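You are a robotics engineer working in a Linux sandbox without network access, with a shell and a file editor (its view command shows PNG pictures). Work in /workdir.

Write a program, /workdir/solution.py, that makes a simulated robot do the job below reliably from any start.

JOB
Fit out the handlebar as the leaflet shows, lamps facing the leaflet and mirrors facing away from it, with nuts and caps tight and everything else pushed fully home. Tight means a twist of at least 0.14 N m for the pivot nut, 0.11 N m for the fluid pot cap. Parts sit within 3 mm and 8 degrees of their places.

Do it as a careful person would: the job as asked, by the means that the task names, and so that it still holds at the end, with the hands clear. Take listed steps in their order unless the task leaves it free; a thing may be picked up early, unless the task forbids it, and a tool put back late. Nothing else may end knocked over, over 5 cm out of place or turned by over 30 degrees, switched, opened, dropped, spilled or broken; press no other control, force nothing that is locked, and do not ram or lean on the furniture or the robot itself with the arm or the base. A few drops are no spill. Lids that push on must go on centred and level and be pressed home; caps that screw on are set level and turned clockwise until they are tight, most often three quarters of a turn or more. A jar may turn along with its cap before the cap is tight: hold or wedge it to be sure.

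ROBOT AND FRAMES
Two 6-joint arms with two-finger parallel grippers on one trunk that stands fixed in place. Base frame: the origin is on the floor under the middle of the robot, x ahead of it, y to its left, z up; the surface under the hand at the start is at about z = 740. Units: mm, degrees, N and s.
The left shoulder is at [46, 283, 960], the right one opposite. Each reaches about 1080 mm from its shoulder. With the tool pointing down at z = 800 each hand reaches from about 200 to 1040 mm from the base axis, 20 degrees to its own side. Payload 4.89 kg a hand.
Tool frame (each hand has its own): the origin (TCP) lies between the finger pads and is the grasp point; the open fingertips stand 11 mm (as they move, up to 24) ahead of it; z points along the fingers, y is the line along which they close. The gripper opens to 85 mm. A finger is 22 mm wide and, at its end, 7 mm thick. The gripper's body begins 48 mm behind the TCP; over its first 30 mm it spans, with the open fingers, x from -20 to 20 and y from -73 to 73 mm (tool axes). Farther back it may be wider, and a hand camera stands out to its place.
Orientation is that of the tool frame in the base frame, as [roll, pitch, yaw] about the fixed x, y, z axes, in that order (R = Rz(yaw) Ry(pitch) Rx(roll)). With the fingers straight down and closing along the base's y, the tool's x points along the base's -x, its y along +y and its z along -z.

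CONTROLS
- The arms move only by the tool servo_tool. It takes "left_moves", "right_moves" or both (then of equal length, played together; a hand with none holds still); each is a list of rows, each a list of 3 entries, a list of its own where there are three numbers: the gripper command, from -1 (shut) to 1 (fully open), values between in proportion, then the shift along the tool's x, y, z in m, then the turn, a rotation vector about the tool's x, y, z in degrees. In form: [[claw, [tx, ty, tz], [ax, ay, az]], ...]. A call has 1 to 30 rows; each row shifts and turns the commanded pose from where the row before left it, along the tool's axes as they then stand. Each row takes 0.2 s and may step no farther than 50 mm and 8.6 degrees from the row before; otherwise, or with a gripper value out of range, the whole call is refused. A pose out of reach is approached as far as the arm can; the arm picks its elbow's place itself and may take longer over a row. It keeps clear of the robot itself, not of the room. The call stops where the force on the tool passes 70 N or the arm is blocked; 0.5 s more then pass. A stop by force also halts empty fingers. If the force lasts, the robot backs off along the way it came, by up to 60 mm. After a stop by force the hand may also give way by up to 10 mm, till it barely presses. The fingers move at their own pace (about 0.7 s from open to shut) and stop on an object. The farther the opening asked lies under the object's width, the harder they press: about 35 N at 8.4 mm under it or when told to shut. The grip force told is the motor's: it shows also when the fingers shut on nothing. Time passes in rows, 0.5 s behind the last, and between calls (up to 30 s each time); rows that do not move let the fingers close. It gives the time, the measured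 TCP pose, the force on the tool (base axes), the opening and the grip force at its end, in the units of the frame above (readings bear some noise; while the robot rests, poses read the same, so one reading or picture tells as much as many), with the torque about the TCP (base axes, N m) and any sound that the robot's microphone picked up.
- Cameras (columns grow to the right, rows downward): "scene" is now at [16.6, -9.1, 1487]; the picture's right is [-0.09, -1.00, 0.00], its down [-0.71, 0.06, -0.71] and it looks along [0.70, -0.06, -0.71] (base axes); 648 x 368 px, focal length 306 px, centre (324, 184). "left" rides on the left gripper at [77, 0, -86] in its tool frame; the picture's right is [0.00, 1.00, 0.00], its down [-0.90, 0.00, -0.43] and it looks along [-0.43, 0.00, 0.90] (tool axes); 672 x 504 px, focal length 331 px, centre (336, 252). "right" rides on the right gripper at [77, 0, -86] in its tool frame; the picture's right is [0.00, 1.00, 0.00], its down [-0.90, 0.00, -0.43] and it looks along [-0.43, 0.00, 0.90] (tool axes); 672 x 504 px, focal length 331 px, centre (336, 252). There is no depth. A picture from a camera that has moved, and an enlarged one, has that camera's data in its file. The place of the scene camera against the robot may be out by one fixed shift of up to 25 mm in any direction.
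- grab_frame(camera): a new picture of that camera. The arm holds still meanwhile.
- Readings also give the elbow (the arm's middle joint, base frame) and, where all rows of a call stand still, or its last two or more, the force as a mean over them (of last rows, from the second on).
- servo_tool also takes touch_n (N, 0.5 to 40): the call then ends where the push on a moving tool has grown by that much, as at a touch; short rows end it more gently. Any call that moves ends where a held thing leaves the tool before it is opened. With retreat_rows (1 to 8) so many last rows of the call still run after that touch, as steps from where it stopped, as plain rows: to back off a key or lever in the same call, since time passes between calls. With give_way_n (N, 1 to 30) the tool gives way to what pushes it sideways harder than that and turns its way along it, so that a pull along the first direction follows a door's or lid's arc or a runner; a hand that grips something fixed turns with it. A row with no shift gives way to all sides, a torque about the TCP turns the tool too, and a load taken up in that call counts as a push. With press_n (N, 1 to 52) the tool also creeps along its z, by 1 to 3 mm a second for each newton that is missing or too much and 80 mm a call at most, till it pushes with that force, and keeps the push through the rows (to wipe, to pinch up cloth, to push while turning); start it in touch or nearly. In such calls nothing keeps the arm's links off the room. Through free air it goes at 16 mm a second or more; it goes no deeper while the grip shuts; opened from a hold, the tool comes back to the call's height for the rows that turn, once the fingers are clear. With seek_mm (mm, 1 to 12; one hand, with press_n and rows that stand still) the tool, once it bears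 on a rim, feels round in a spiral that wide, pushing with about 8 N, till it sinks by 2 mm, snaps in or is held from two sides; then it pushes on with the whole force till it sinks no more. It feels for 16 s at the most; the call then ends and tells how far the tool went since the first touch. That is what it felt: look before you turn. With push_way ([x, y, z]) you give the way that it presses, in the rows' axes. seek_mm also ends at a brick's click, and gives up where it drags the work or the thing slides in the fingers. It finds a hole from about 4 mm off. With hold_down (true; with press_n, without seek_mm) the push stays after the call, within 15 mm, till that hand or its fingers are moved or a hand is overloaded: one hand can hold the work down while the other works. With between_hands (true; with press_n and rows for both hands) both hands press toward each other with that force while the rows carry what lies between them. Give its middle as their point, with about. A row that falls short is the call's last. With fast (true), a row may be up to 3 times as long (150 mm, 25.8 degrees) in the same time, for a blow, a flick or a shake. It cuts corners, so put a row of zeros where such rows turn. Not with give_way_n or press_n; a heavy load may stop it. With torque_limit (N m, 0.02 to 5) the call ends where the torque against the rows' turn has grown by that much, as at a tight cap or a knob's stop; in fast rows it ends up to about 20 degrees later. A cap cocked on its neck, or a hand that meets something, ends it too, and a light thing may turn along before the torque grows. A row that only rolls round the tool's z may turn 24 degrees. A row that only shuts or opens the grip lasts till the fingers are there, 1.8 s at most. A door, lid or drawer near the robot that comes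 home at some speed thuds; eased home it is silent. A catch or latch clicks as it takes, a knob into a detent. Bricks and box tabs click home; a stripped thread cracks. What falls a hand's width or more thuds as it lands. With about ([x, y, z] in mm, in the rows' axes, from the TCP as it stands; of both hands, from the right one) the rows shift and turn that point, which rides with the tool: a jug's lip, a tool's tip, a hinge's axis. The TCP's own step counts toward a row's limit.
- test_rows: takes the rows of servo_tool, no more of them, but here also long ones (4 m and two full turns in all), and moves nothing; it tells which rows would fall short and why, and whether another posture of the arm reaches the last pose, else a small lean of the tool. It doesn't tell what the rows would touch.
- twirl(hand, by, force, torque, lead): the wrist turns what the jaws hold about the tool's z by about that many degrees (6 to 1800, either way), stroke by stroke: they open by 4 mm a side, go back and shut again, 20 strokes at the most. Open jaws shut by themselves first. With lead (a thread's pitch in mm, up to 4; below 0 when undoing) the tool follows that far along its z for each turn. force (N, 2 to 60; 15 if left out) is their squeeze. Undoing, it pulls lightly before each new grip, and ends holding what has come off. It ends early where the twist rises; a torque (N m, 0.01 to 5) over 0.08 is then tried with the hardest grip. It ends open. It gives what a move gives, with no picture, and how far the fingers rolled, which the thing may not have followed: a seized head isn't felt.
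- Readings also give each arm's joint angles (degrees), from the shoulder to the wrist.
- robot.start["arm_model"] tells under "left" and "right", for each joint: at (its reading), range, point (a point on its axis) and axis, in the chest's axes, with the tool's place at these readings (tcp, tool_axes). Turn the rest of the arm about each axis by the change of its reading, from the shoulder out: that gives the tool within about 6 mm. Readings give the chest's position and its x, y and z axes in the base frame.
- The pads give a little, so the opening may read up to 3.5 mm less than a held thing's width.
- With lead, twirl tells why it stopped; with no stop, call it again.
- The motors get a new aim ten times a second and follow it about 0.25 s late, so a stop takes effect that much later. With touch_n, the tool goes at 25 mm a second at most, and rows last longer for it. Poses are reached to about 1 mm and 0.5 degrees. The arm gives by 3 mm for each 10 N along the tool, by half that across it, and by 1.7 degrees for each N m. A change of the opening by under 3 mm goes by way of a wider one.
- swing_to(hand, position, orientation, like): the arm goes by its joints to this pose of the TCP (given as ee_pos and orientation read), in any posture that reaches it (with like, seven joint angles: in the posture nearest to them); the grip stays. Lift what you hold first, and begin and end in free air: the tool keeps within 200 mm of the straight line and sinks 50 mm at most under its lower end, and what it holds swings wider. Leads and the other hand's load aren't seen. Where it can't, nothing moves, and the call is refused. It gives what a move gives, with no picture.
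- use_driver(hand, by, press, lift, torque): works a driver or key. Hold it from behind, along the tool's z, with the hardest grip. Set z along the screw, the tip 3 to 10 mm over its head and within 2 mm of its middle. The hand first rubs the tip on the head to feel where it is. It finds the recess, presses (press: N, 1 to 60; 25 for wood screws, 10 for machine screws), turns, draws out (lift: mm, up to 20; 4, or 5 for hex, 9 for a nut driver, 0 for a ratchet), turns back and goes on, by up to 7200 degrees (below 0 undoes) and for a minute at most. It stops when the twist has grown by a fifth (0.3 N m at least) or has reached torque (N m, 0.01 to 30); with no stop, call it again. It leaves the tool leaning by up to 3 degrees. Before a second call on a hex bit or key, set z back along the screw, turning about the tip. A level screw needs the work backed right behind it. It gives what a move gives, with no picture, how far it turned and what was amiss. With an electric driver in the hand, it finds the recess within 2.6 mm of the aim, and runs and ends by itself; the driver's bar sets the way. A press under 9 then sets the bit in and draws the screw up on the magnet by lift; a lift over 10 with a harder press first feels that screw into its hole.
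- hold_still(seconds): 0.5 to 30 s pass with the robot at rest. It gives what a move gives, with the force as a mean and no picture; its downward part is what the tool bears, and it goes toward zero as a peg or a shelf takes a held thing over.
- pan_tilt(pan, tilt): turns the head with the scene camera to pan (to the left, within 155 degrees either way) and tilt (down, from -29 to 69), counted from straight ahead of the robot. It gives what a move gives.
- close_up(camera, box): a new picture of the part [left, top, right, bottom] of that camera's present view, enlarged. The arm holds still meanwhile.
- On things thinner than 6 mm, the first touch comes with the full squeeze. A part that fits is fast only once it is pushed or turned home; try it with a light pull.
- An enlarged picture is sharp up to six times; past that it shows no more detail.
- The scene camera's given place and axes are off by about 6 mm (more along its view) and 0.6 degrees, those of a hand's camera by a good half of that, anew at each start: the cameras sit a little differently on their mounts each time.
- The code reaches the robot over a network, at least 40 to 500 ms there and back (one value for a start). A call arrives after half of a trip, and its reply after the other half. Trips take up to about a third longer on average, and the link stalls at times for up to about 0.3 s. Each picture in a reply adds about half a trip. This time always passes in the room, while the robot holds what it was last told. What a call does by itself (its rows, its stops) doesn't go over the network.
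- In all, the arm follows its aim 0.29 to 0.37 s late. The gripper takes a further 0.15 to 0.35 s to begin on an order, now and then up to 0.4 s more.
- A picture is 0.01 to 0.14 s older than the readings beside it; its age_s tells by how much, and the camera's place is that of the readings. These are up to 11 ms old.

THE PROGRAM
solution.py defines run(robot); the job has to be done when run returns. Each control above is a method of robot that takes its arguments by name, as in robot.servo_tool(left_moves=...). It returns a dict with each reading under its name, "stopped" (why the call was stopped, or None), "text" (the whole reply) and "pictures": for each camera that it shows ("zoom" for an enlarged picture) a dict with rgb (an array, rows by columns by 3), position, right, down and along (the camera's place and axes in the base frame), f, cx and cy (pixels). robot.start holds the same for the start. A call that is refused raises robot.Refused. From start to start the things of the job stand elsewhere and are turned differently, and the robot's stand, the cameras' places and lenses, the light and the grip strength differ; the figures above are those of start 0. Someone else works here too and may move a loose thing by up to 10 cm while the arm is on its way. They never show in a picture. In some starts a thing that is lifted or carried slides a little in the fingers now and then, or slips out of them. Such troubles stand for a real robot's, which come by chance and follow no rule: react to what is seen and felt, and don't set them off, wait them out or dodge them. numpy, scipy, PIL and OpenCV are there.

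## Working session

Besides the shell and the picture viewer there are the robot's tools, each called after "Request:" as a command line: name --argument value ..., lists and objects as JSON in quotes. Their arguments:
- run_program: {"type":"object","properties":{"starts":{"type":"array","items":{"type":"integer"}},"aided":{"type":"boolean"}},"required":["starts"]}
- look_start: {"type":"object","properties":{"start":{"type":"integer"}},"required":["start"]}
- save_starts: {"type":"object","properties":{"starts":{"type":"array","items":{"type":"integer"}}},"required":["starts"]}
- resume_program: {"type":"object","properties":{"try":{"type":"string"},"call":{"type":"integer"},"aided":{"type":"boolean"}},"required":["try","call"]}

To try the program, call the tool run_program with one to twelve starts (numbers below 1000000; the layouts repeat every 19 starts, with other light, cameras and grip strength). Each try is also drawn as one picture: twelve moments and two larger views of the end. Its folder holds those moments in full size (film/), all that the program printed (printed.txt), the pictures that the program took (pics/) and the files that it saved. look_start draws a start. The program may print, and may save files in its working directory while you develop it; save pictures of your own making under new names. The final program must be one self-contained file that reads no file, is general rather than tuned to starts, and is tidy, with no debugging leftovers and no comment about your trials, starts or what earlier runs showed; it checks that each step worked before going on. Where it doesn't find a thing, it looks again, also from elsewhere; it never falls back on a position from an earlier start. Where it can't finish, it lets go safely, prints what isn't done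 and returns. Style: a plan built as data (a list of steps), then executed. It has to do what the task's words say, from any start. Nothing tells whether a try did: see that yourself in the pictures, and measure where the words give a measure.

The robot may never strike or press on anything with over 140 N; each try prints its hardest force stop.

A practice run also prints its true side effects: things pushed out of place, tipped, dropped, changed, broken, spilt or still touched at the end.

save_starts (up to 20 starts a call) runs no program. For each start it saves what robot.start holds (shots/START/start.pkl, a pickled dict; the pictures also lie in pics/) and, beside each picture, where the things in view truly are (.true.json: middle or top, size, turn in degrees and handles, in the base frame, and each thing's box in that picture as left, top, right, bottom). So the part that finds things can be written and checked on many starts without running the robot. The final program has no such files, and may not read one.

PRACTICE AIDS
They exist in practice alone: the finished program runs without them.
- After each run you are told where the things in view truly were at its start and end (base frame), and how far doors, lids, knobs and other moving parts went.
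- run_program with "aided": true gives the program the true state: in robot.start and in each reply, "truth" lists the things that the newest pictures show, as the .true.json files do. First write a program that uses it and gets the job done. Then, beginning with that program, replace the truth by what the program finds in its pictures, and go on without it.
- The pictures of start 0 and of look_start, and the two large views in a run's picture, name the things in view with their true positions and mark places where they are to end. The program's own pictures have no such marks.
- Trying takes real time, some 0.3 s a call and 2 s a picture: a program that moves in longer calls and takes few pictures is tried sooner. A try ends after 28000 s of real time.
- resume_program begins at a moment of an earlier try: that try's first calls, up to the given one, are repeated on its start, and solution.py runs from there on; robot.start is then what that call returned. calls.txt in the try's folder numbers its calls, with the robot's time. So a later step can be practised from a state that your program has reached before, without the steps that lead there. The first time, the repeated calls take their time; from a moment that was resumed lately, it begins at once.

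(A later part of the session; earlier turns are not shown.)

Request:
run_program --starts '[20,27,29,31]' --aided true

```text
start 20: the program ran to its end; ended at 1394 s after 376 calls; force stops 0; side effects: none; picture: runs/016_start20/film.png
truly, at the start (base frame, mm): ribbed grip middle [579.0, 258.0, 764.0], turned 180.0 degrees; brake lever middle [660.0, 148.0, 755.0], turned 90.0 degrees; ribbed grip middle [579.0, -338.0, 764.0], turned 0.0 degrees; brake lever middle [645.0, -231.0, 755.0], turned -95.0 degrees; bar-end weight middle [580.0, 376.0, 764.0], turned -180.0 degrees; yellow-button switch pod middle [578.0, 120.0, 764.0], turned -168.0 degrees; bar-end weight middle [580.0, -456.0, 764.0], turned 0.0 degrees; red-button switch pod middle [553.0, -218.0, 766.0], turned -8.0 degrees; handlebar mirror middle [846.0, 340.0, 836.0], turned -90.0 degrees; pivot nut middle [629.0, -38.0, 750.0], turned -102.0 degrees; fluid pot cap middle [639.0, 27.0, 747.0], turned -125.0 degrees; indicator lamp middle [659.0, 388.0, 770.0], turned -90.0 degrees; handlebar mirror middle [846.0, -420.0, 836.0], turned -90.0 degrees; pivot nut middle [534.0, -83.0, 750.0], turned -95.0 degrees; fluid pot cap middle [539.0, -20.0, 747.0], turned -106.0 degrees; indicator lamp middle [659.0, -468.0, 770.0], turned -90.0 degrees
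truly, at the end (base frame, mm): ribbed grip middle [740.0, 200.0, 839.0], turned 180.0 degrees; brake lever middle [800.0, 161.0, 840.0], turned 92.0 degrees; ribbed grip middle [740.0, -280.0, 839.0], turned 0.0 degrees; brake lever middle [800.0, -241.0, 840.0], turned -91.0 degrees; bar-end weight middle [740.0, 264.0, 840.0], turned -180.0 degrees; yellow-button switch pod middle [738.0, 126.0, 842.0], turned 180.0 degrees; bar-end weight middle [740.0, -344.0, 840.0], turned 0.0 degrees; red-button switch pod middle [739.0, -206.0, 844.0], turned 0.0 degrees; handlebar mirror middle [741.0, 88.0, 945.0], turned -90.0 degrees; fluid pot cap middle [740.0, 40.0, 875.0], turned -121.0 degrees; indicator lamp middle [799.0, 32.0, 850.0], turned -90.0 degrees; handlebar mirror middle [741.0, -168.0, 945.0], turned -90.0 degrees; pivot nut middle [796.0, -168.0, 856.0], turned -111.0 degrees; fluid pot cap middle [740.0, -120.0, 875.0], turned -100.0 degrees; indicator lamp middle [799.0, -112.0, 850.0], turned -90.0 degrees; blue key middle [688.0, -40.0, 837.0], turned -90.0 degrees
0 tilt 0 twist -90
1230    #78 pick_up true [658.0, -468.0, 770.0] -90.0 0 minus est [-0.6, -0.1, 0.1]
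1233    picked gap 23.9
1238    #79 check_hold true [798.0, -112.0, 869.0] -90.0 0 minus est [-0.6, 0.1, 0.2]
1241    heard snap
1241    feel [0.1, 0.2, -0.2] F [0, 0, 1] gap 23.9 S
1242    press [0.1, 0.2, -0.2] F [-4, -2, 18] gap 23.9 
1249    #80 let_go true [799.0, -112.0, 850.0] -90.0 0 minus est 
1253 LEFT INDICATOR real 1715
1258    #81 sight true [659.0, 388.0, 770.0] -90.0 0 minus est [0.3, -0.2, -0.5]
1258    sighted [-82.2, 428.0, -94.0] [0.0, 0.0, -0.0] grasp cost 0.0 tilt 0 twist 90
1264    #82 pick_up true [659.0, 388.0, 770.0] -89.0 0 minus est [-0.2, -0.1, -0.5]
1268    picked gap 23.8
1273    #83 check_hold true [799.0, 32.0, 870.0] -90.0 0 minus est [-0.2, 0.1, -0.3]
1275    heard snap
1275    feel [0.1, -0.0, 0.3] F [1, 1, -2] gap 23.8 S
1277    press [0.1, -0.0, 0.3] F [-5, 1, 19] gap 23.8 
1284    #84 let_go true [799.0, 32.0, 850.0] -90.0 0 minus est 
1284 HEADLAMP real 1760
1289    sighted [-81.5, 337.9, -94.0] [0.0, 0.0, 0.3] grasp cost 0.0 tilt 0 twist 89
1300    picked gap 38.8
1308    heard snap
1308    feel [0.5, -0.3, -0.0] F [-2, 0, -1] gap 38.8 S
1309    press [0.6, -0.4, -0.0] F [-5, 0, 17] gap 38.8 
1316 LEFT MIRROR real 1794
1323    #89 sight true [846.0, 340.0, 836.0] -90.0 0 minus est [-0.4, -0.3, -0.2]
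1323    sighted [105.1, 379.7, -94.0] [0.0, 0.0, 0.4] grasp cost 0.0 tilt 40 twist 0
1329    #90 pick_up true [846.0, 341.0, 836.0] -89.0 0 minus est [-1.0, 0.6, -0.1]
1333    picked gap 18.1
1337    #91 check_hold true [740.0, 89.0, 966.0] -90.0 0 minus est [-0.9, 0.8, -0.5]
1340    heard snap
1340    feel [-0.1, -0.1, 0.2] F [1, -1, -2] gap 18.1 S
1341    press [-0.0, -0.1, 0.1] F [0, -2, 18] gap 18.1 
1348    #92 let_go true [741.0, 88.0, 945.0] -90.0 0 minus est 
1353 RIGHT MIRROR real 1829
1359    #93 sight true [846.0, -420.0, 836.0] -90.0 0 minus est [0.2, 0.1, 0.4]
1359    sighted [105.8, -379.6, -94.0] [0.0, 0.0, -1.4] grasp cost 0.0 tilt 40 twist 1
1366    #94 pick_up true [846.0, -420.0, 836.0] -91.0 0 minus est [-0.7, -0.2, 0.4]
1370    picked gap 18.2
1374    #95 check_hold true [740.0, -169.0, 967.0] -90.0 0 minus est [-0.7, 0.2, 0.2]
1376    feel [0.2, -0.5, 11.3] F [0, 0, -1] gap 18.2 S
1379    heard snap
1379    seek [0.2, -0.1, 0.2] F [1, 0, 2] gap 18.2 S
1381    press [0.1, -0.1, 0.2] F [0, -1, 19] gap 18.2 
1387    #96 let_go true [741.0, -168.0, 945.0] -90.0 0 minus est 
The handlebar is fitted out.

start 27: the program ran to its end; ended at 1267 s after 370 calls; force stops 0; side effects: none; picture: runs/016_start27/film.png
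truly, at the start (base frame, mm): ribbed grip middle [579.0, 258.0, 764.0], turned 180.0 degrees; brake lever middle [660.0, 148.0, 755.0], turned 90.0 degrees; ribbed grip middle [579.0, -338.0, 764.0], turned 0.0 degrees; brake lever middle [651.0, -228.0, 755.0], turned -94.0 degrees; bar-end weight middle [580.0, 376.0, 764.0], turned -180.0 degrees; yellow-button switch pod middle [638.0, 8.0, 764.0], turned 179.0 degrees; bar-end weight middle [580.0, -456.0, 764.0], turned 0.0 degrees; red-button switch pod middle [565.0, -202.0, 766.0], turned -10.0 degrees; handlebar mirror middle [846.0, 340.0, 836.0], turned -90.0 degrees; pivot nut middle [544.0, 88.0, 750.0], turned -63.0 degrees; fluid pot cap middle [554.0, 22.0, 747.0], turned -87.0 degrees; indicator lamp middle [659.0, 388.0, 770.0], turned -90.0 degrees; handlebar mirror middle [846.0, -420.0, 836.0], turned -90.0 degrees; pivot nut middle [651.0, -52.0, 750.0], turned -90.0 degrees; fluid pot cap middle [642.0, -102.0, 747.0], turned -70.0 degrees; indicator lamp middle [659.0, -468.0, 770.0], turned -90.0 degrees
truly, at the end (base frame, mm): ribbed grip middle [740.0, 200.0, 839.0], turned 180.0 degrees; brake lever middle [800.0, 161.0, 840.0], turned 91.0 degrees; ribbed grip middle [740.0, -280.0, 839.0], turned 0.0 degrees; brake lever middle [801.0, -241.0, 840.0], turned -90.0 degrees; bar-end weight middle [740.0, 264.0, 840.0], turned 180.0 degrees; yellow-button switch pod middle [738.0, 126.0, 842.0], turned 180.0 degrees; bar-end weight middle [740.0, -344.0, 840.0], turned 0.0 degrees; red-button switch pod middle [739.0, -206.0, 844.0], turned 0.0 degrees; handlebar mirror middle [741.0, 88.0, 945.0], turned -90.0 degrees; fluid pot cap middle [740.0, 40.0, 875.0], turned -85.0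 degrees; indicator lamp middle [799.0, 32.0, 850.0], turned -90.0 degrees; handlebar mirror middle [741.0, -168.0, 945.0], turned -90.0 degrees; pivot nut middle [796.0, -168.0, 856.0], turned -38.0 degrees; fluid pot cap middle [740.0, -120.0, 875.0], turned -66.0 degrees; indicator lamp middle [799.0, -112.0, 850.0], turned -90.0 degrees; blue key middle [688.0, -40.0, 837.0], turned -90.0 degrees
   feel [3.4, 0.1, 11.8] F [0, 0, 2] gap 24.2 S
1128    heard snap
1128    seek [-0.3, -0.6, -0.1] F [0, 1, 1] gap 24.2 S
1129    press [-0.2, -0.7, -0.1] F [-3, 0, 17] gap 24.2 
1135    #75 let_go true [799.0, -112.0, 850.0] -90.0 0 minus est 
1139 LEFT INDICATOR real 1610
1143    #76 sight true [659.0, 388.0, 770.0] -90.0 0 minus est [0.1, 0.1, -0.4]
1143    sighted [-82.2, 427.8, -94.0] [0.0, 0.0, 0.2] grasp cost 0.0 tilt 0 twist 89
1149    #77 pick_up true [658.0, 388.0, 770.0] -90.0 1 minus est [-0.2, 0.3, -0.4]
1152    picked gap 24.3
1156    #78 check_hold true [801.0, 34.0, 870.0] -90.0 1 minus est [0.3, 0.7, -0.4]
1158    feel [0.5, 0.1, 10.4] F [-2, 1, 3] gap 24.3 S
1161    heard snap
1161    seek [-0.2, -0.5, 0.0] F [0, 0, 1] gap 24.3 S
1162    press [-0.1, -0.5, 0.0] F [-3, 1, 18] gap 24.3 
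1168    #79 let_go true [799.0, 32.0, 850.0] -90.0 0 minus est 
1168 HEADLAMP real 1653
1172    sighted [-81.6, 338.1, -94.0] [0.0, 0.0, 0.2] grasp cost 0.0 tilt 0 twist 89
1180    picked gap 38.4
1186    feel [-0.1, -0.4, 12.3] F [0, -1, -1] gap 38.4 S
1189    heard snap
1189    seek [0.2, 0.2, -0.2] F [0, 1, 2] gap 38.4 S
1191    press [0.2, 0.2, -0.2] F [-5, 2, 16] gap 38.4 
1197 LEFT MIRROR real 1697
1202    #84 sight true [846.0, 340.0, 836.0] -90.0 0 minus est [-0.2, 0.0, -0.1]
1202    sighted [105.2, 380.1, -94.0] [0.0, 0.0, 0.5] grasp cost 0.0 tilt 40 twist 0
1208    #85 pick_up true [846.0, 339.0, 836.0] -90.0 0 minus est [-0.9, -0.7, -0.1]
1211    picked gap 18.2
1214    #86 check_hold true [742.0, 88.0, 966.0] -90.0 1 minus est [-0.4, -0.3, -0.2]
1216    feel [0.6, 0.4, 12.2] F [-1, 0, -1] gap 18.2 S
1220    heard snap
1220    seek [0.0, -0.2, 0.1] F [1, 1, 1] gap 18.2 S
1221    press [0.2, -0.2, 0.1] F [-1, 2, 17] gap 18.2 
1227    #87 let_go true [741.0, 88.0, 945.0] -90.0 0 minus est 
1232 RIGHT MIRROR real 1751
1237    #88 sight true [846.0, -420.0, 836.0] -90.0 0 minus est [-1.5, -0.3, 0.5]
1237    sighted [103.7, -380.7, -94.0] [0.0, 0.0, 1.4] grasp cost 0.0 tilt 40 twist -1
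1243    #89 pick_up true [846.0, -420.0, 836.0] -89.0 0 minus est [-0.9, 0.4, 0.5]
1246    picked gap 17.9
1249    #90 check_hold true [741.0, -168.0, 967.0] -90.0 0 minus est [-0.4, -0.4, 0.6]
1251    feel [-0.2, -0.4, 12.2] F [-1, 1, -1] gap 17.9 S
1254    heard snap
1254    seek [-0.3, 0.2, 0.2] F [0, -2, 0] gap 17.9 S
1255    press [-0.2, 0.2, 0.2] F [-1, -1, 18] gap 17.9 
1262    #91 let_go true [741.0, -168.0, 945.0] -90.0 0 minus est 
The handlebar is fitted out.

start 29: the program ran to its end; ended at 968 s after 292 calls; force stops 0; side effects: none; picture: runs/016_start29/film.png
truly, at the start (base frame, mm): ribbed grip middle [579.0, 258.0, 764.0], turned 180.0 degrees; brake lever middle [660.0, 148.0, 755.0], turned 90.0 degrees; ribbed grip middle [579.0, -338.0, 764.0], turned 0.0 degrees; brake lever middle [630.0, -237.0, 748.0], turned -90.0 degrees; bar-end weight middle [580.0, 376.0, 764.0], turned -180.0 degrees; yellow-button switch pod middle [542.0, 116.0, 764.0], turned 178.0 degrees; bar-end weight middle [580.0, -456.0, 764.0], turned 0.0 degrees; red-button switch pod middle [564.0, -201.0, 766.0], turned -7.0 degrees; handlebar mirror middle [846.0, 340.0, 836.0], turned -90.0 degrees; pivot nut middle [604.0, 59.0, 750.0], turned -109.0 degrees; fluid pot cap middle [638.0, -17.0, 747.0], turned -83.0 degrees; indicator lamp middle [659.0, 388.0, 770.0], turned -90.0 degrees; handlebar mirror middle [846.0, -420.0, 836.0], turned -90.0 degrees; pivot nut middle [645.0, -102.0, 750.0], turned -86.0 degrees; fluid pot cap middle [549.0, -114.0, 747.0], turned -76.0 degrees; indicator lamp middle [659.0, -468.0, 770.0], turned -90.0 degrees
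truly, at the end (base frame, mm): ribbed grip middle [740.0, 200.0, 839.0], turned 180.0 degrees; brake lever middle [801.0, 160.0, 835.0], turned 90.0 degrees; ribbed grip middle [740.0, -280.0, 839.0], turned 0.0 degrees; brake lever middle [801.0, -377.0, 746.0], turned 98.0 degrees; bar-end weight middle [740.0, 264.0, 840.0], turned 180.0 degrees; yellow-button switch pod middle [738.0, 126.0, 842.0], turned -180.0 degrees; bar-end weight middle [740.0, -344.0, 840.0], turned 0.0 degrees; red-button switch pod middle [738.0, -206.0, 844.0], turned 0.0 degrees; handlebar mirror middle [846.0, 340.0, 836.0], turned -90.0 degrees; pivot nut middle [604.0, 59.0, 750.0], turned -109.0 degrees; fluid pot cap middle [638.0, -17.0, 747.0], turned -83.0 degrees; indicator lamp middle [659.0, 388.0, 770.0], turned -90.0 degrees; handlebar mirror middle [846.0, -420.0, 836.0], turned -90.0 degrees; pivot nut middle [664.0, -103.0, 750.0], turned -97.0 degrees; fluid pot cap middle [539.0, -118.0, 747.0], turned -75.0 degrees; indicator lamp middle [659.0, -468.0, 770.0], turned -90.0 degrees
75 sight true [599.0, -156.0, 748.0] 91.0 90 minus est [0.6, -0.1, -1.7]
 765    sighted [-145.6, -189.2, -89.5] [125.0, 6.7, 125.2] grasp cost 85.0 tilt 9 twist -90
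 771    #76 pick_up true [599.0, -156.0, 748.0] 91.0 90 minus est [-0.0, -0.0, -0.5]
 775    picked gap 12.0
 775    LAY DOWN
 786    #77 let_go true [602.0, -156.0, 748.0] 92.0 90 minus est 
 786    laid [-138.4, -188.7, -77.5] [-59.5, -15.9, -169.1]
 786    SEARCH right lever
 792    #78 search true [602.0, -156.0, 748.0] 92.0 90 minus est [602.0, -156.0, 748.0]
 813    #79 search true [602.0, -156.0, 748.0] 92.0 90 minus est [602.0, -156.0, 748.0]
 817    #80 search true [602.0, -156.0, 748.0] 92.0 90 minus est [602.0, -156.0, 748.0]
 817    found [-141.4, -188.9, -89.7] [125.2, 6.8, 125.3] match 0.90
 835    #81 sight true [602.0, -156.0, 748.0] 92.0 90 minus est [-1.6, -0.0, 3.3]
 835    sighted [-141.4, -189.0, -88.9] [123.5, 10.0, 122.9] grasp cost 117.0 tilt 6 twist -90
 842    #82 pick_up true [604.0, -156.0, 748.0] 90.0 90 minus est [-0.0, 0.2, 3.2]
 845    picked gap 12.0
 845    LAY DOWN
right lever: it is not between the fingers
 855    SEARCH right lever
 860    #83 search true [617.0, -157.0, 746.0] 70.0 180 minus est [617.0, -157.0, 746.0]
 883    #84 search true [617.0, -157.0, 746.0] 70.0 180 minus est [617.0, -157.0, 746.0]
 887    #85 search true [617.0, -157.0, 746.0] 70.0 180 minus est [617.0, -157.0, 746.0]
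 887    found [-152.2, -184.5, -88.0] [-177.1, 32.1, 0.0] match 0.92
 905    #86 sight true [617.0, -157.0, 746.0] 70.0 180 minus est [0.2, 0.7, -0.9]
 905    sighted [-151.5, -184.8, -88.4] [-175.4, 31.7, 7.3] grasp cost 212.0 tilt 4 twist -69
 911    #87 pick_up true [618.0, -157.0, 746.0] 70.0 179 minus est [0.5, 0.7, -0.9]
 914    picked gap 21.0
 914    LAY DOWN
 936    #88 let_go true [801.0, -377.0, 746.0] 98.0 180 minus est 
 936    laid [61.1, -408.6, -74.8] [162.5, 14.4, 76.1]
 936    SEARCH right lever
 942    #89 search true [801.0, -377.0, 746.0] 98.0 180 minus est [801.0, -377.0, 746.0]
 951    #90 search true [801.0, -377.0, 746.0] 98.0 180 minus est [801.0, -377.0, 746.0]
 955    #91 search true [801.0, -377.0, 746.0] 98.0 180 minus est [801.0, -377.0, 746.0]
 955    found [66.7, -409.7, -88.0] [179.7, 10.4, -0.0] match 0.84
right lever: the fingers cannot get at it
Stopped: the right lever would not go on
Not done: key, display, headlamp, left nut, left cap, left indicator, left mirror, right lever, right nut, right cap, right indicator, right mirror

start 31: the program ran to its end; ended at 181 s after 58 calls; force stops 0; side effects: none; picture: runs/016_start31/film.png
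truly, at the start (base frame, mm): ribbed grip middle [579.0, 258.0, 764.0], turned 180.0 degrees; brake lever middle [659.0, 146.0, 755.0], turned 89.0 degrees; ribbed grip middle [579.0, -338.0, 764.0], turned 0.0 degrees; brake lever middle [648.0, -226.0, 755.0], turned -97.0 degrees; bar-end weight middle [580.0, 376.0, 764.0], turned -180.0 degrees; yellow-button switch pod middle [556.0, 141.0, 764.0], turned 167.0 degrees; bar-end weight middle [580.0, -456.0, 764.0], turned 0.0 degrees; red-button switch pod middle [571.0, -196.0, 766.0], turned 0.0 degrees; handlebar mirror middle [846.0, 340.0, 836.0], turned -90.0 degrees; pivot nut middle [715.0, 91.0, 750.0], turned -103.0 degrees; fluid pot cap middle [584.0, 34.0, 747.0], turned -98.0 degrees; indicator lamp middle [659.0, 388.0, 770.0], turned -90.0 degrees; handlebar mirror middle [846.0, -420.0, 836.0], turned -90.0 degrees; pivot nut middle [537.0, -121.0, 750.0], turned -85.0 degrees; fluid pot cap middle [593.0, -106.0, 747.0], turned -78.0 degrees; indicator lamp middle [659.0, -468.0, 770.0], turned -90.0 degrees
truly, at the end (base frame, mm): ribbed grip middle [579.0, 258.0, 764.0], turned 180.0 degrees; brake lever middle [659.0, 146.0, 755.0], turned 89.0 degrees; ribbed grip middle [579.0, -338.0, 764.0], turned 0.0 degrees; brake lever middle [648.0, -226.0, 755.0], turned -97.0 degrees; bar-end weight middle [580.0, 376.0, 764.0], turned -180.0 degrees; yellow-button switch pod middle [556.0, 141.0, 764.0], turned 167.0 degrees; bar-end weight middle [580.0, -456.0, 764.0], turned 0.0 degrees; red-button switch pod middle [739.0, -206.0, 844.0], turned 0.0 degrees; handlebar mirror middle [846.0, 340.0, 836.0], turned -90.0 degrees; pivot nut middle [715.0, 91.0, 750.0], turned -103.0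 degrees; fluid pot cap middle [584.0, 34.0, 747.0], turned -98.0 degrees; indicator lamp middle [659.0, 388.0, 770.0], turned -90.0 degrees; handlebar mirror middle [846.0, -420.0, 836.0], turned -90.0 degrees; pivot nut middle [537.0, -121.0, 750.0], turned -85.0 degrees; fluid pot cap middle [593.0, -106.0, 747.0], turned -78.0 degrees; indicator lamp middle [659.0, -468.0, 770.0], turned -90.0 degrees
  84 RIGHT SWITCH POD real 169
 110    #16 sight true [599.0, -164.0, 766.0] 1.0 90 minus est [28.3, 31.8, -0.3]
 110    SEARCH right switch pod
 115    #17 search true [556.0, 141.0, 764.0] 167.0 90 minus est [556.0, 141.0, 764.0]
 123    #18 search true [556.0, 141.0, 764.0] 167.0 90 minus est [556.0, 141.0, 764.0]
 128    #19 search true [556.0, 141.0, 764.0] 167.0 90 minus est [556.0, 141.0, 764.0]
 128    found [-139.3, -124.2, -78.1] [0.0, -0.0, 0.8] match 0.94
 138    #20 sight true [599.0, -164.0, 766.0] 1.0 90 minus est [0.4, -0.0, -0.5]
 138    sighted [-139.5, -124.2, -78.2] [-0.2, 0.2, 0.7] grasp cost 0.0 tilt 0 twist -90
 145    #21 pick_up true [598.0, -164.0, 766.0] 1.0 90 minus est [-0.2, -0.0, -0.1]
 148    picked gap 46.9
 152    #22 check_hold true [738.0, -361.0, 840.0] 0.0 90 minus est [0.1, 0.3, -4.4]
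 154    feel [-0.1, -150.5, -0.3] F [1, -1, -1] gap 46.9 S
 165    seek [0.8, -70.6, 3.5] F [0, 0, 0] gap 46.9 
 170    heard snap
 170    feel [0.6, 0.0, 3.8] F [1, 3, -3] gap 46.9 S
 171    press [0.6, 0.1, 3.8] F [-5, -22, -4] gap 46.9 
 177    #23 let_go true [739.0, -206.0, 844.0] 0.0 90 minus est 
Stopped: the arm fell short of its aim
Not done: key, display, headlamp, left switch pod, left grip, left weight, left lever, left nut, left cap, left indicator, left mirror, right grip, right weight, right lever, right nut, right cap, right indicator, right mirror
```

```bash
cd /workdir; cat runs/016_start31/printed.txt | head -8 | cut -c1-250; tail -5 runs/016_start31/calls.txt | cut -c1-400; echo; grep -v "sight true\|let_go true\|picked gap\|heard snap\| press " runs/016_start20/printed.txt | cut -c1-170 | head -150
```

```text
  84 RIGHT SWITCH POD real 169
 110    #16 sight true [599.0, -164.0, 766.0] 1.0 90 minus est [28.3, 31.8, -0.3]
 110    SEARCH right switch pod
 115    #17 search true [556.0, 141.0, 764.0] 167.0 90 minus est [556.0, 141.0, 764.0]
 123    #18 search true [556.0, 141.0, 764.0] 167.0 90 minus est [556.0, 141.0, 764.0]
 128    #19 search true [556.0, 141.0, 764.0] 167.0 90 minus est [556.0, 141.0, 764.0]
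 128    found [-139.3, -124.2, -78.1] [0.0, -0.0, 0.8] match 0.94
 138    #20 sight true [599.0, -164.0, 766.0] 1.0 90 minus est [0.4, -0.0, -0.5]
54 172.9 s servo_tool
55 174.8 s servo_tool
56 177.1 s servo_tool
57 177.3 s grab_frame
58 181.2 s servo_tool

  91 RIGHT SWITCH POD real 174
 118    sighted [-185.1, -179.0, -78.0] [0.0, 0.0, -8.4] grasp cost 0.0 tilt 0 twist -81
right switch pod: it is not between the fingers
 134    SEARCH right switch pod
 139    #18 search true [557.0, -121.0, 766.0] -5.0 90 minus est [557.0, -121.0, 766.0]
 148    #19 search true [557.0, -121.0, 766.0] -5.0 90 minus est [557.0, -121.0, 766.0]
 152    #20 search true [557.0, -121.0, 766.0] -5.0 90 minus est [557.0, -121.0, 766.0]
 152    found [-181.3, -81.9, -78.0] [0.0, 0.0, -5.2] match 0.94
 164    sighted [-181.6, -81.8, -78.2] [-0.2, -0.0, -5.6] grasp cost 0.0 tilt 0 twist -84
 171    #22 pick_up true [556.0, -121.0, 766.0] -6.0 90 minus est [-0.3, 0.1, 0.2]
 179    #23 check_hold true [739.0, -364.0, 844.0] 0.0 90 minus est [0.4, 0.2, 0.2]
 189    feel [1.0, -0.0, -0.3] F [-3, 2, 2] gap 47.0 S
 201 LEFT SWITCH POD real 330
 206    sighted [-160.3, 160.1, -78.0] [0.0, 0.0, 12.4] grasp cost 0.0 tilt 0 twist 77
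 213    #26 pick_up true [578.0, 120.0, 764.0] -168.0 90 minus est [-0.1, 0.1, -0.8]
 221    #27 check_hold true [738.0, 285.0, 843.0] 180.0 90 minus est [-0.1, 0.5, -0.3]
 231    feel [0.0, -0.4, 0.0] F [0, -2, -3] gap 47.9 S
 238 LEFT GRIP real 395
 242    sighted [-161.0, 297.5, -76.0] [0.0, 0.0, -0.0] grasp cost 0.0 tilt 0 twist 90
 249    #30 pick_up true [579.0, 258.0, 764.0] 180.0 90 minus est [0.5, 0.3, -0.4]
 257    #31 check_hold true [739.0, 326.0, 840.0] 180.0 90 minus est [-0.2, 1.1, -0.3]
 264    feel [-0.4, -0.6, -0.0] F [1, 4, 0] gap 31.7 
 275 RIGHT GRIP real 456
 280    sighted [-160.7, -298.3, -76.0] [0.0, 0.0, 0.1] grasp cost 0.0 tilt 0 twist -90
 287    #34 pick_up true [579.0, -338.0, 764.0] 0.0 90 minus est [0.1, -0.1, 0.1]
 294    #35 check_hold true [739.0, -406.0, 841.0] 0.0 90 minus est [0.2, -0.4, 0.1]
 301    feel [0.9, -0.0, 0.2] F [0, -5, 0] gap 31.6 
 308 RIGHT WEIGHT real 506
 313    sighted [-159.2, -411.0, -76.0] [0.0, 0.0, -0.9] grasp cost 0.0 tilt 0 twist -89
 321    #38 pick_up true [580.0, -456.0, 764.0] 1.0 92 minus est [0.3, 0.6, 0.1]
 328    #39 check_hold true [740.0, -363.0, 841.0] 1.0 92 minus est [0.1, 0.0, 0.3]
 331    feel [0.8, -0.3, -0.1] F [1, -1, -1] gap 31.7 S
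 343 LEFT WEIGHT real 549
 347    sighted [-159.9, 410.5, -76.0] [0.0, 0.0, -0.5] grasp cost 0.0 tilt 0 twist 90
 354    #42 pick_up true [580.0, 376.0, 764.0] 180.0 92 minus est [0.0, -0.8, -0.5]
 362    #43 check_hold true [740.0, 283.0, 840.0] -180.0 92 minus est [0.0, 0.0, -1.2]
 364    feel [-0.0, 0.3, 0.3] F [0, 6, 0] gap 31.6 
 372 LEFT LEVER real 587
 377    sighted [-84.7, 114.1, -91.0] [0.0, 0.0, -1.4] grasp cost 0.0 tilt 0 twist 91
 384    #46 pick_up true [660.0, 148.0, 755.0] 90.0 180 minus est [-1.3, 1.4, -0.5]
 391    #47 check_hold true [799.0, 161.0, 869.0] 92.0 180 minus est [-1.1, 1.1, -0.2]
 394    feel [0.4, -0.7, -0.2] F [-1, 0, 4] gap 21.1 
 408 RIGHT LEVER real 629
 413    sighted [-92.1, -118.9, -91.0] [0.0, 0.0, -4.5] grasp cost 0.0 tilt 0 twist -85
 420    #50 pick_up true [646.0, -231.0, 755.0] -96.0 0 minus est [0.8, 0.2, 0.2]
 427    #51 check_hold true [800.0, -241.0, 869.0] -91.0 0 minus est [0.8, -0.3, -0.2]
 430    feel [0.4, 0.1, -0.0] F [0, 0, 0] gap 20.9 S
 439 RIGHT NUT real 667
 444    sighted [-206.1, -43.5, -100.0] [0.0, 0.0, 0.3] grasp cost 0.0 tilt 0 twist -90
 451    #54 pick_up true [534.0, -83.0, 750.0] -95.0 0 minus est [0.1, -0.2, -0.0]
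 458    #55 check_hold true [796.0, -168.0, 874.0] -95.0 1 minus est [0.1, -0.2, -0.1]
 461    feel [0.4, 0.1, 6.1] F [0, -1, 1] gap 20.2 S
 466    seek [0.5, 0.1, 6.0] F [0, 2, 1] gap 20.2 S
 612    twirl (np.float64(2060.0), False) [56.5, -127.5, 37.6] [16.2, -179.1, 1.1] 31.2
 652    STOP the twist at the wrist rose to the torque asked for [56.4, -127.8, 37.4] [41.5, -175.0, -0.3] 31.1
 652    twirl (np.float64(105.0), True) [56.4, -127.8, 37.4] [41.5, -175.0, -0.3] 31.1
 659 LEFT NUT real 964
 665    sighted [-110.6, 1.5, -100.0] [0.0, 0.0, 60.9] grasp cost 0.0 tilt 0 twist 29
 672    #58 pick_up true [629.0, -38.0, 750.0] -102.0 0 minus est [-0.7, -0.3, -0.6]
 680    #59 check_hold true [795.0, 89.0, 873.0] -163.0 1 minus est [-0.3, 0.4, 0.1]
 683    feel [0.0, -0.1, 6.0] F [0, 0, 1] gap 20.3 S
 688    seek [-0.1, -0.1, 5.9] F [-1, 1, 1] gap 20.3 S
 834    twirl (np.float64(2060.0), False) [55.9, 127.7, 37.6] [179.1, 16.9, 1.3] 31.2
 882    STOP the twist at the wrist rose to the torque asked for [55.6, 127.8, 37.2] [-28.1, 177.5, 0.1] 31.3
 882    twirl (np.float64(117.0), True) [55.6, 127.8, 37.2] [-28.1, 177.5, 0.1] 31.3
 884 KEY real 1242
 890    sighted [-160.0, 0.2, -94.0] [0.0, 0.0, 0.0] grasp cost 0.0 tilt 0 twist 89
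 907    feel [0.2, -0.2, 2.4] F [2, 0, -5] gap 8.1 S
 916 LEFT CAP real 1286
 920    sighted [-100.6, 67.1, -100.0] [0.0, 0.0, 1.5] grasp cost 0.0 tilt 0 twist 88
 927    #66 pick_up true [639.0, 27.0, 747.0] -125.0 0 minus est [0.1, -0.3, -0.3]
 933    #67 check_hold true [740.0, 41.0, 889.0] -127.0 0 minus est [-0.4, -0.1, -0.4]
 936    feel [-0.1, 0.1, 4.6] F [2, 0, 0] gap 30.7 S
 953    seek [0.2, -0.0, 3.7] F [18, -8, 5] gap 30.5 
1027    twirl (np.float64(950.0), False) [-0.4, 80.1, 54.4] [167.8, 62.3, 0.3] 45.3
1054    STOP the twist at the wrist rose to the torque asked for [0.1, 80.2, 54.4] [49.1, 172.4, -1.1] 45.5
1054    twirl (np.float64(104.0), True) [0.1, 80.2, 54.4] [49.1, 172.4, -1.1] 45.5
1061 RIGHT CAP real 1454
1067    sighted [-200.8, 19.4, -100.0] [0.0, 0.0, 1.0] grasp cost 0.0 tilt 0 twist -90
1075    #70 pick_up true [539.0, -20.0, 747.0] -105.0 0 minus est [-0.3, 0.0, 0.3]
1082    #71 check_hold true [739.0, -121.0, 890.0] -106.0 0 minus est [-0.0, -0.1, 0.3]
1084    feel [0.3, -0.2, 4.6] F [1, 1, 0] gap 30.3 S
1090    seek [0.3, -0.2, 4.4] F [1, 1, 0] gap 30.3 S
1154    twirl (np.float64(950.0), False) [0.1, -80.2, 56.2] [168.7, 61.5, 1.3] 45.1
1180    STOP the twist at the wrist rose to the torque asked for [0.4, -80.1, 56.0] [62.2, 168.1, -0.3] 45.5
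1180    twirl (np.float64(134.0), True) [0.4, -80.1, 56.0] [62.2, 168.1, -0.3] 45.5
1183 DISPLAY real 1626
1189    sighted [-81.2, -337.8, -94.0] [0.0, 0.0, 0.0] grasp cost 0.0 tilt 0 twist -90
1208    feel [0.1, 0.4, 0.3] F [0, 0, 0] gap 50.1 S
1217 RIGHT INDICATOR real 1670
1223    sighted [-81.4, -428.2, -94.0] [0.0, 0.0, 0.2] grasp cost 0.0 tilt 0 twist -90
1230    #78 pick_up true [658.0, -468.0, 770.0] -90.0 0 minus est [-0.6, -0.1, 0.1]
1238    #79 check_hold true [798.0, -112.0, 869.0] -90.0 0 minus est [-0.6, 0.1, 0.2]
1241    feel [0.1, 0.2, -0.2] F [0, 0, 1] gap 23.9 S
1253 LEFT INDICATOR real 1715
1258    sighted [-82.2, 428.0, -94.0] [0.0, 0.0, -0.0] grasp cost 0.0 tilt 0 twist 90
1264    #82 pick_up true [659.0, 388.0, 770.0] -89.0 0 minus est [-0.2, -0.1, -0.5]
1273    #83 check_hold true [799.0, 32.0, 870.0] -90.0 0 minus est [-0.2, 0.1, -0.3]
1275    feel [0.1, -0.0, 0.3] F [1, 1, -2] gap 23.8 S
1284 HEADLAMP real 1760
1289    sighted [-81.5, 337.9, -94.0] [0.0, 0.0, 0.3] grasp cost 0.0 tilt 0 twist 89
1308    feel [0.5, -0.3, -0.0] F [-2, 0, -1] gap 38.8 S
1316 LEFT MIRROR real 1794
1323    sighted [105.1, 379.7, -94.0] [0.0, 0.0, 0.4] grasp cost 0.0 tilt 40 twist 0
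1329    #90 pick_up true [846.0, 341.0, 836.0] -89.0 0 minus est [-1.0, 0.6, -0.1]
1337    #91 check_hold true [740.0, 89.0, 966.0] -90.0 0 minus est [-0.9, 0.8, -0.5]
1340    feel [-0.1, -0.1, 0.2] F [1, -1, -2] gap 18.1 S
1353 RIGHT MIRROR real 1829
1359    sighted [105.8, -379.6, -94.0] [0.0, 0.0, -1.4] grasp cost 0.0 tilt 40 twist 1
1366    #94 pick_up true [846.0, -420.0, 836.0] -91.0 0 minus est [-0.7, -0.2, 0.4]
1374    #95 check_hold true [740.0, -169.0, 967.0] -90.0 0 minus est [-0.7, 0.2, 0.2]
1376    feel [0.2, -0.5, 11.3] F [0, 0, -1] gap 18.2 S
1379    seek [0.2, -0.1, 0.2] F [1, 0, 2] gap 18.2 S
The handlebar is fitted out.
```

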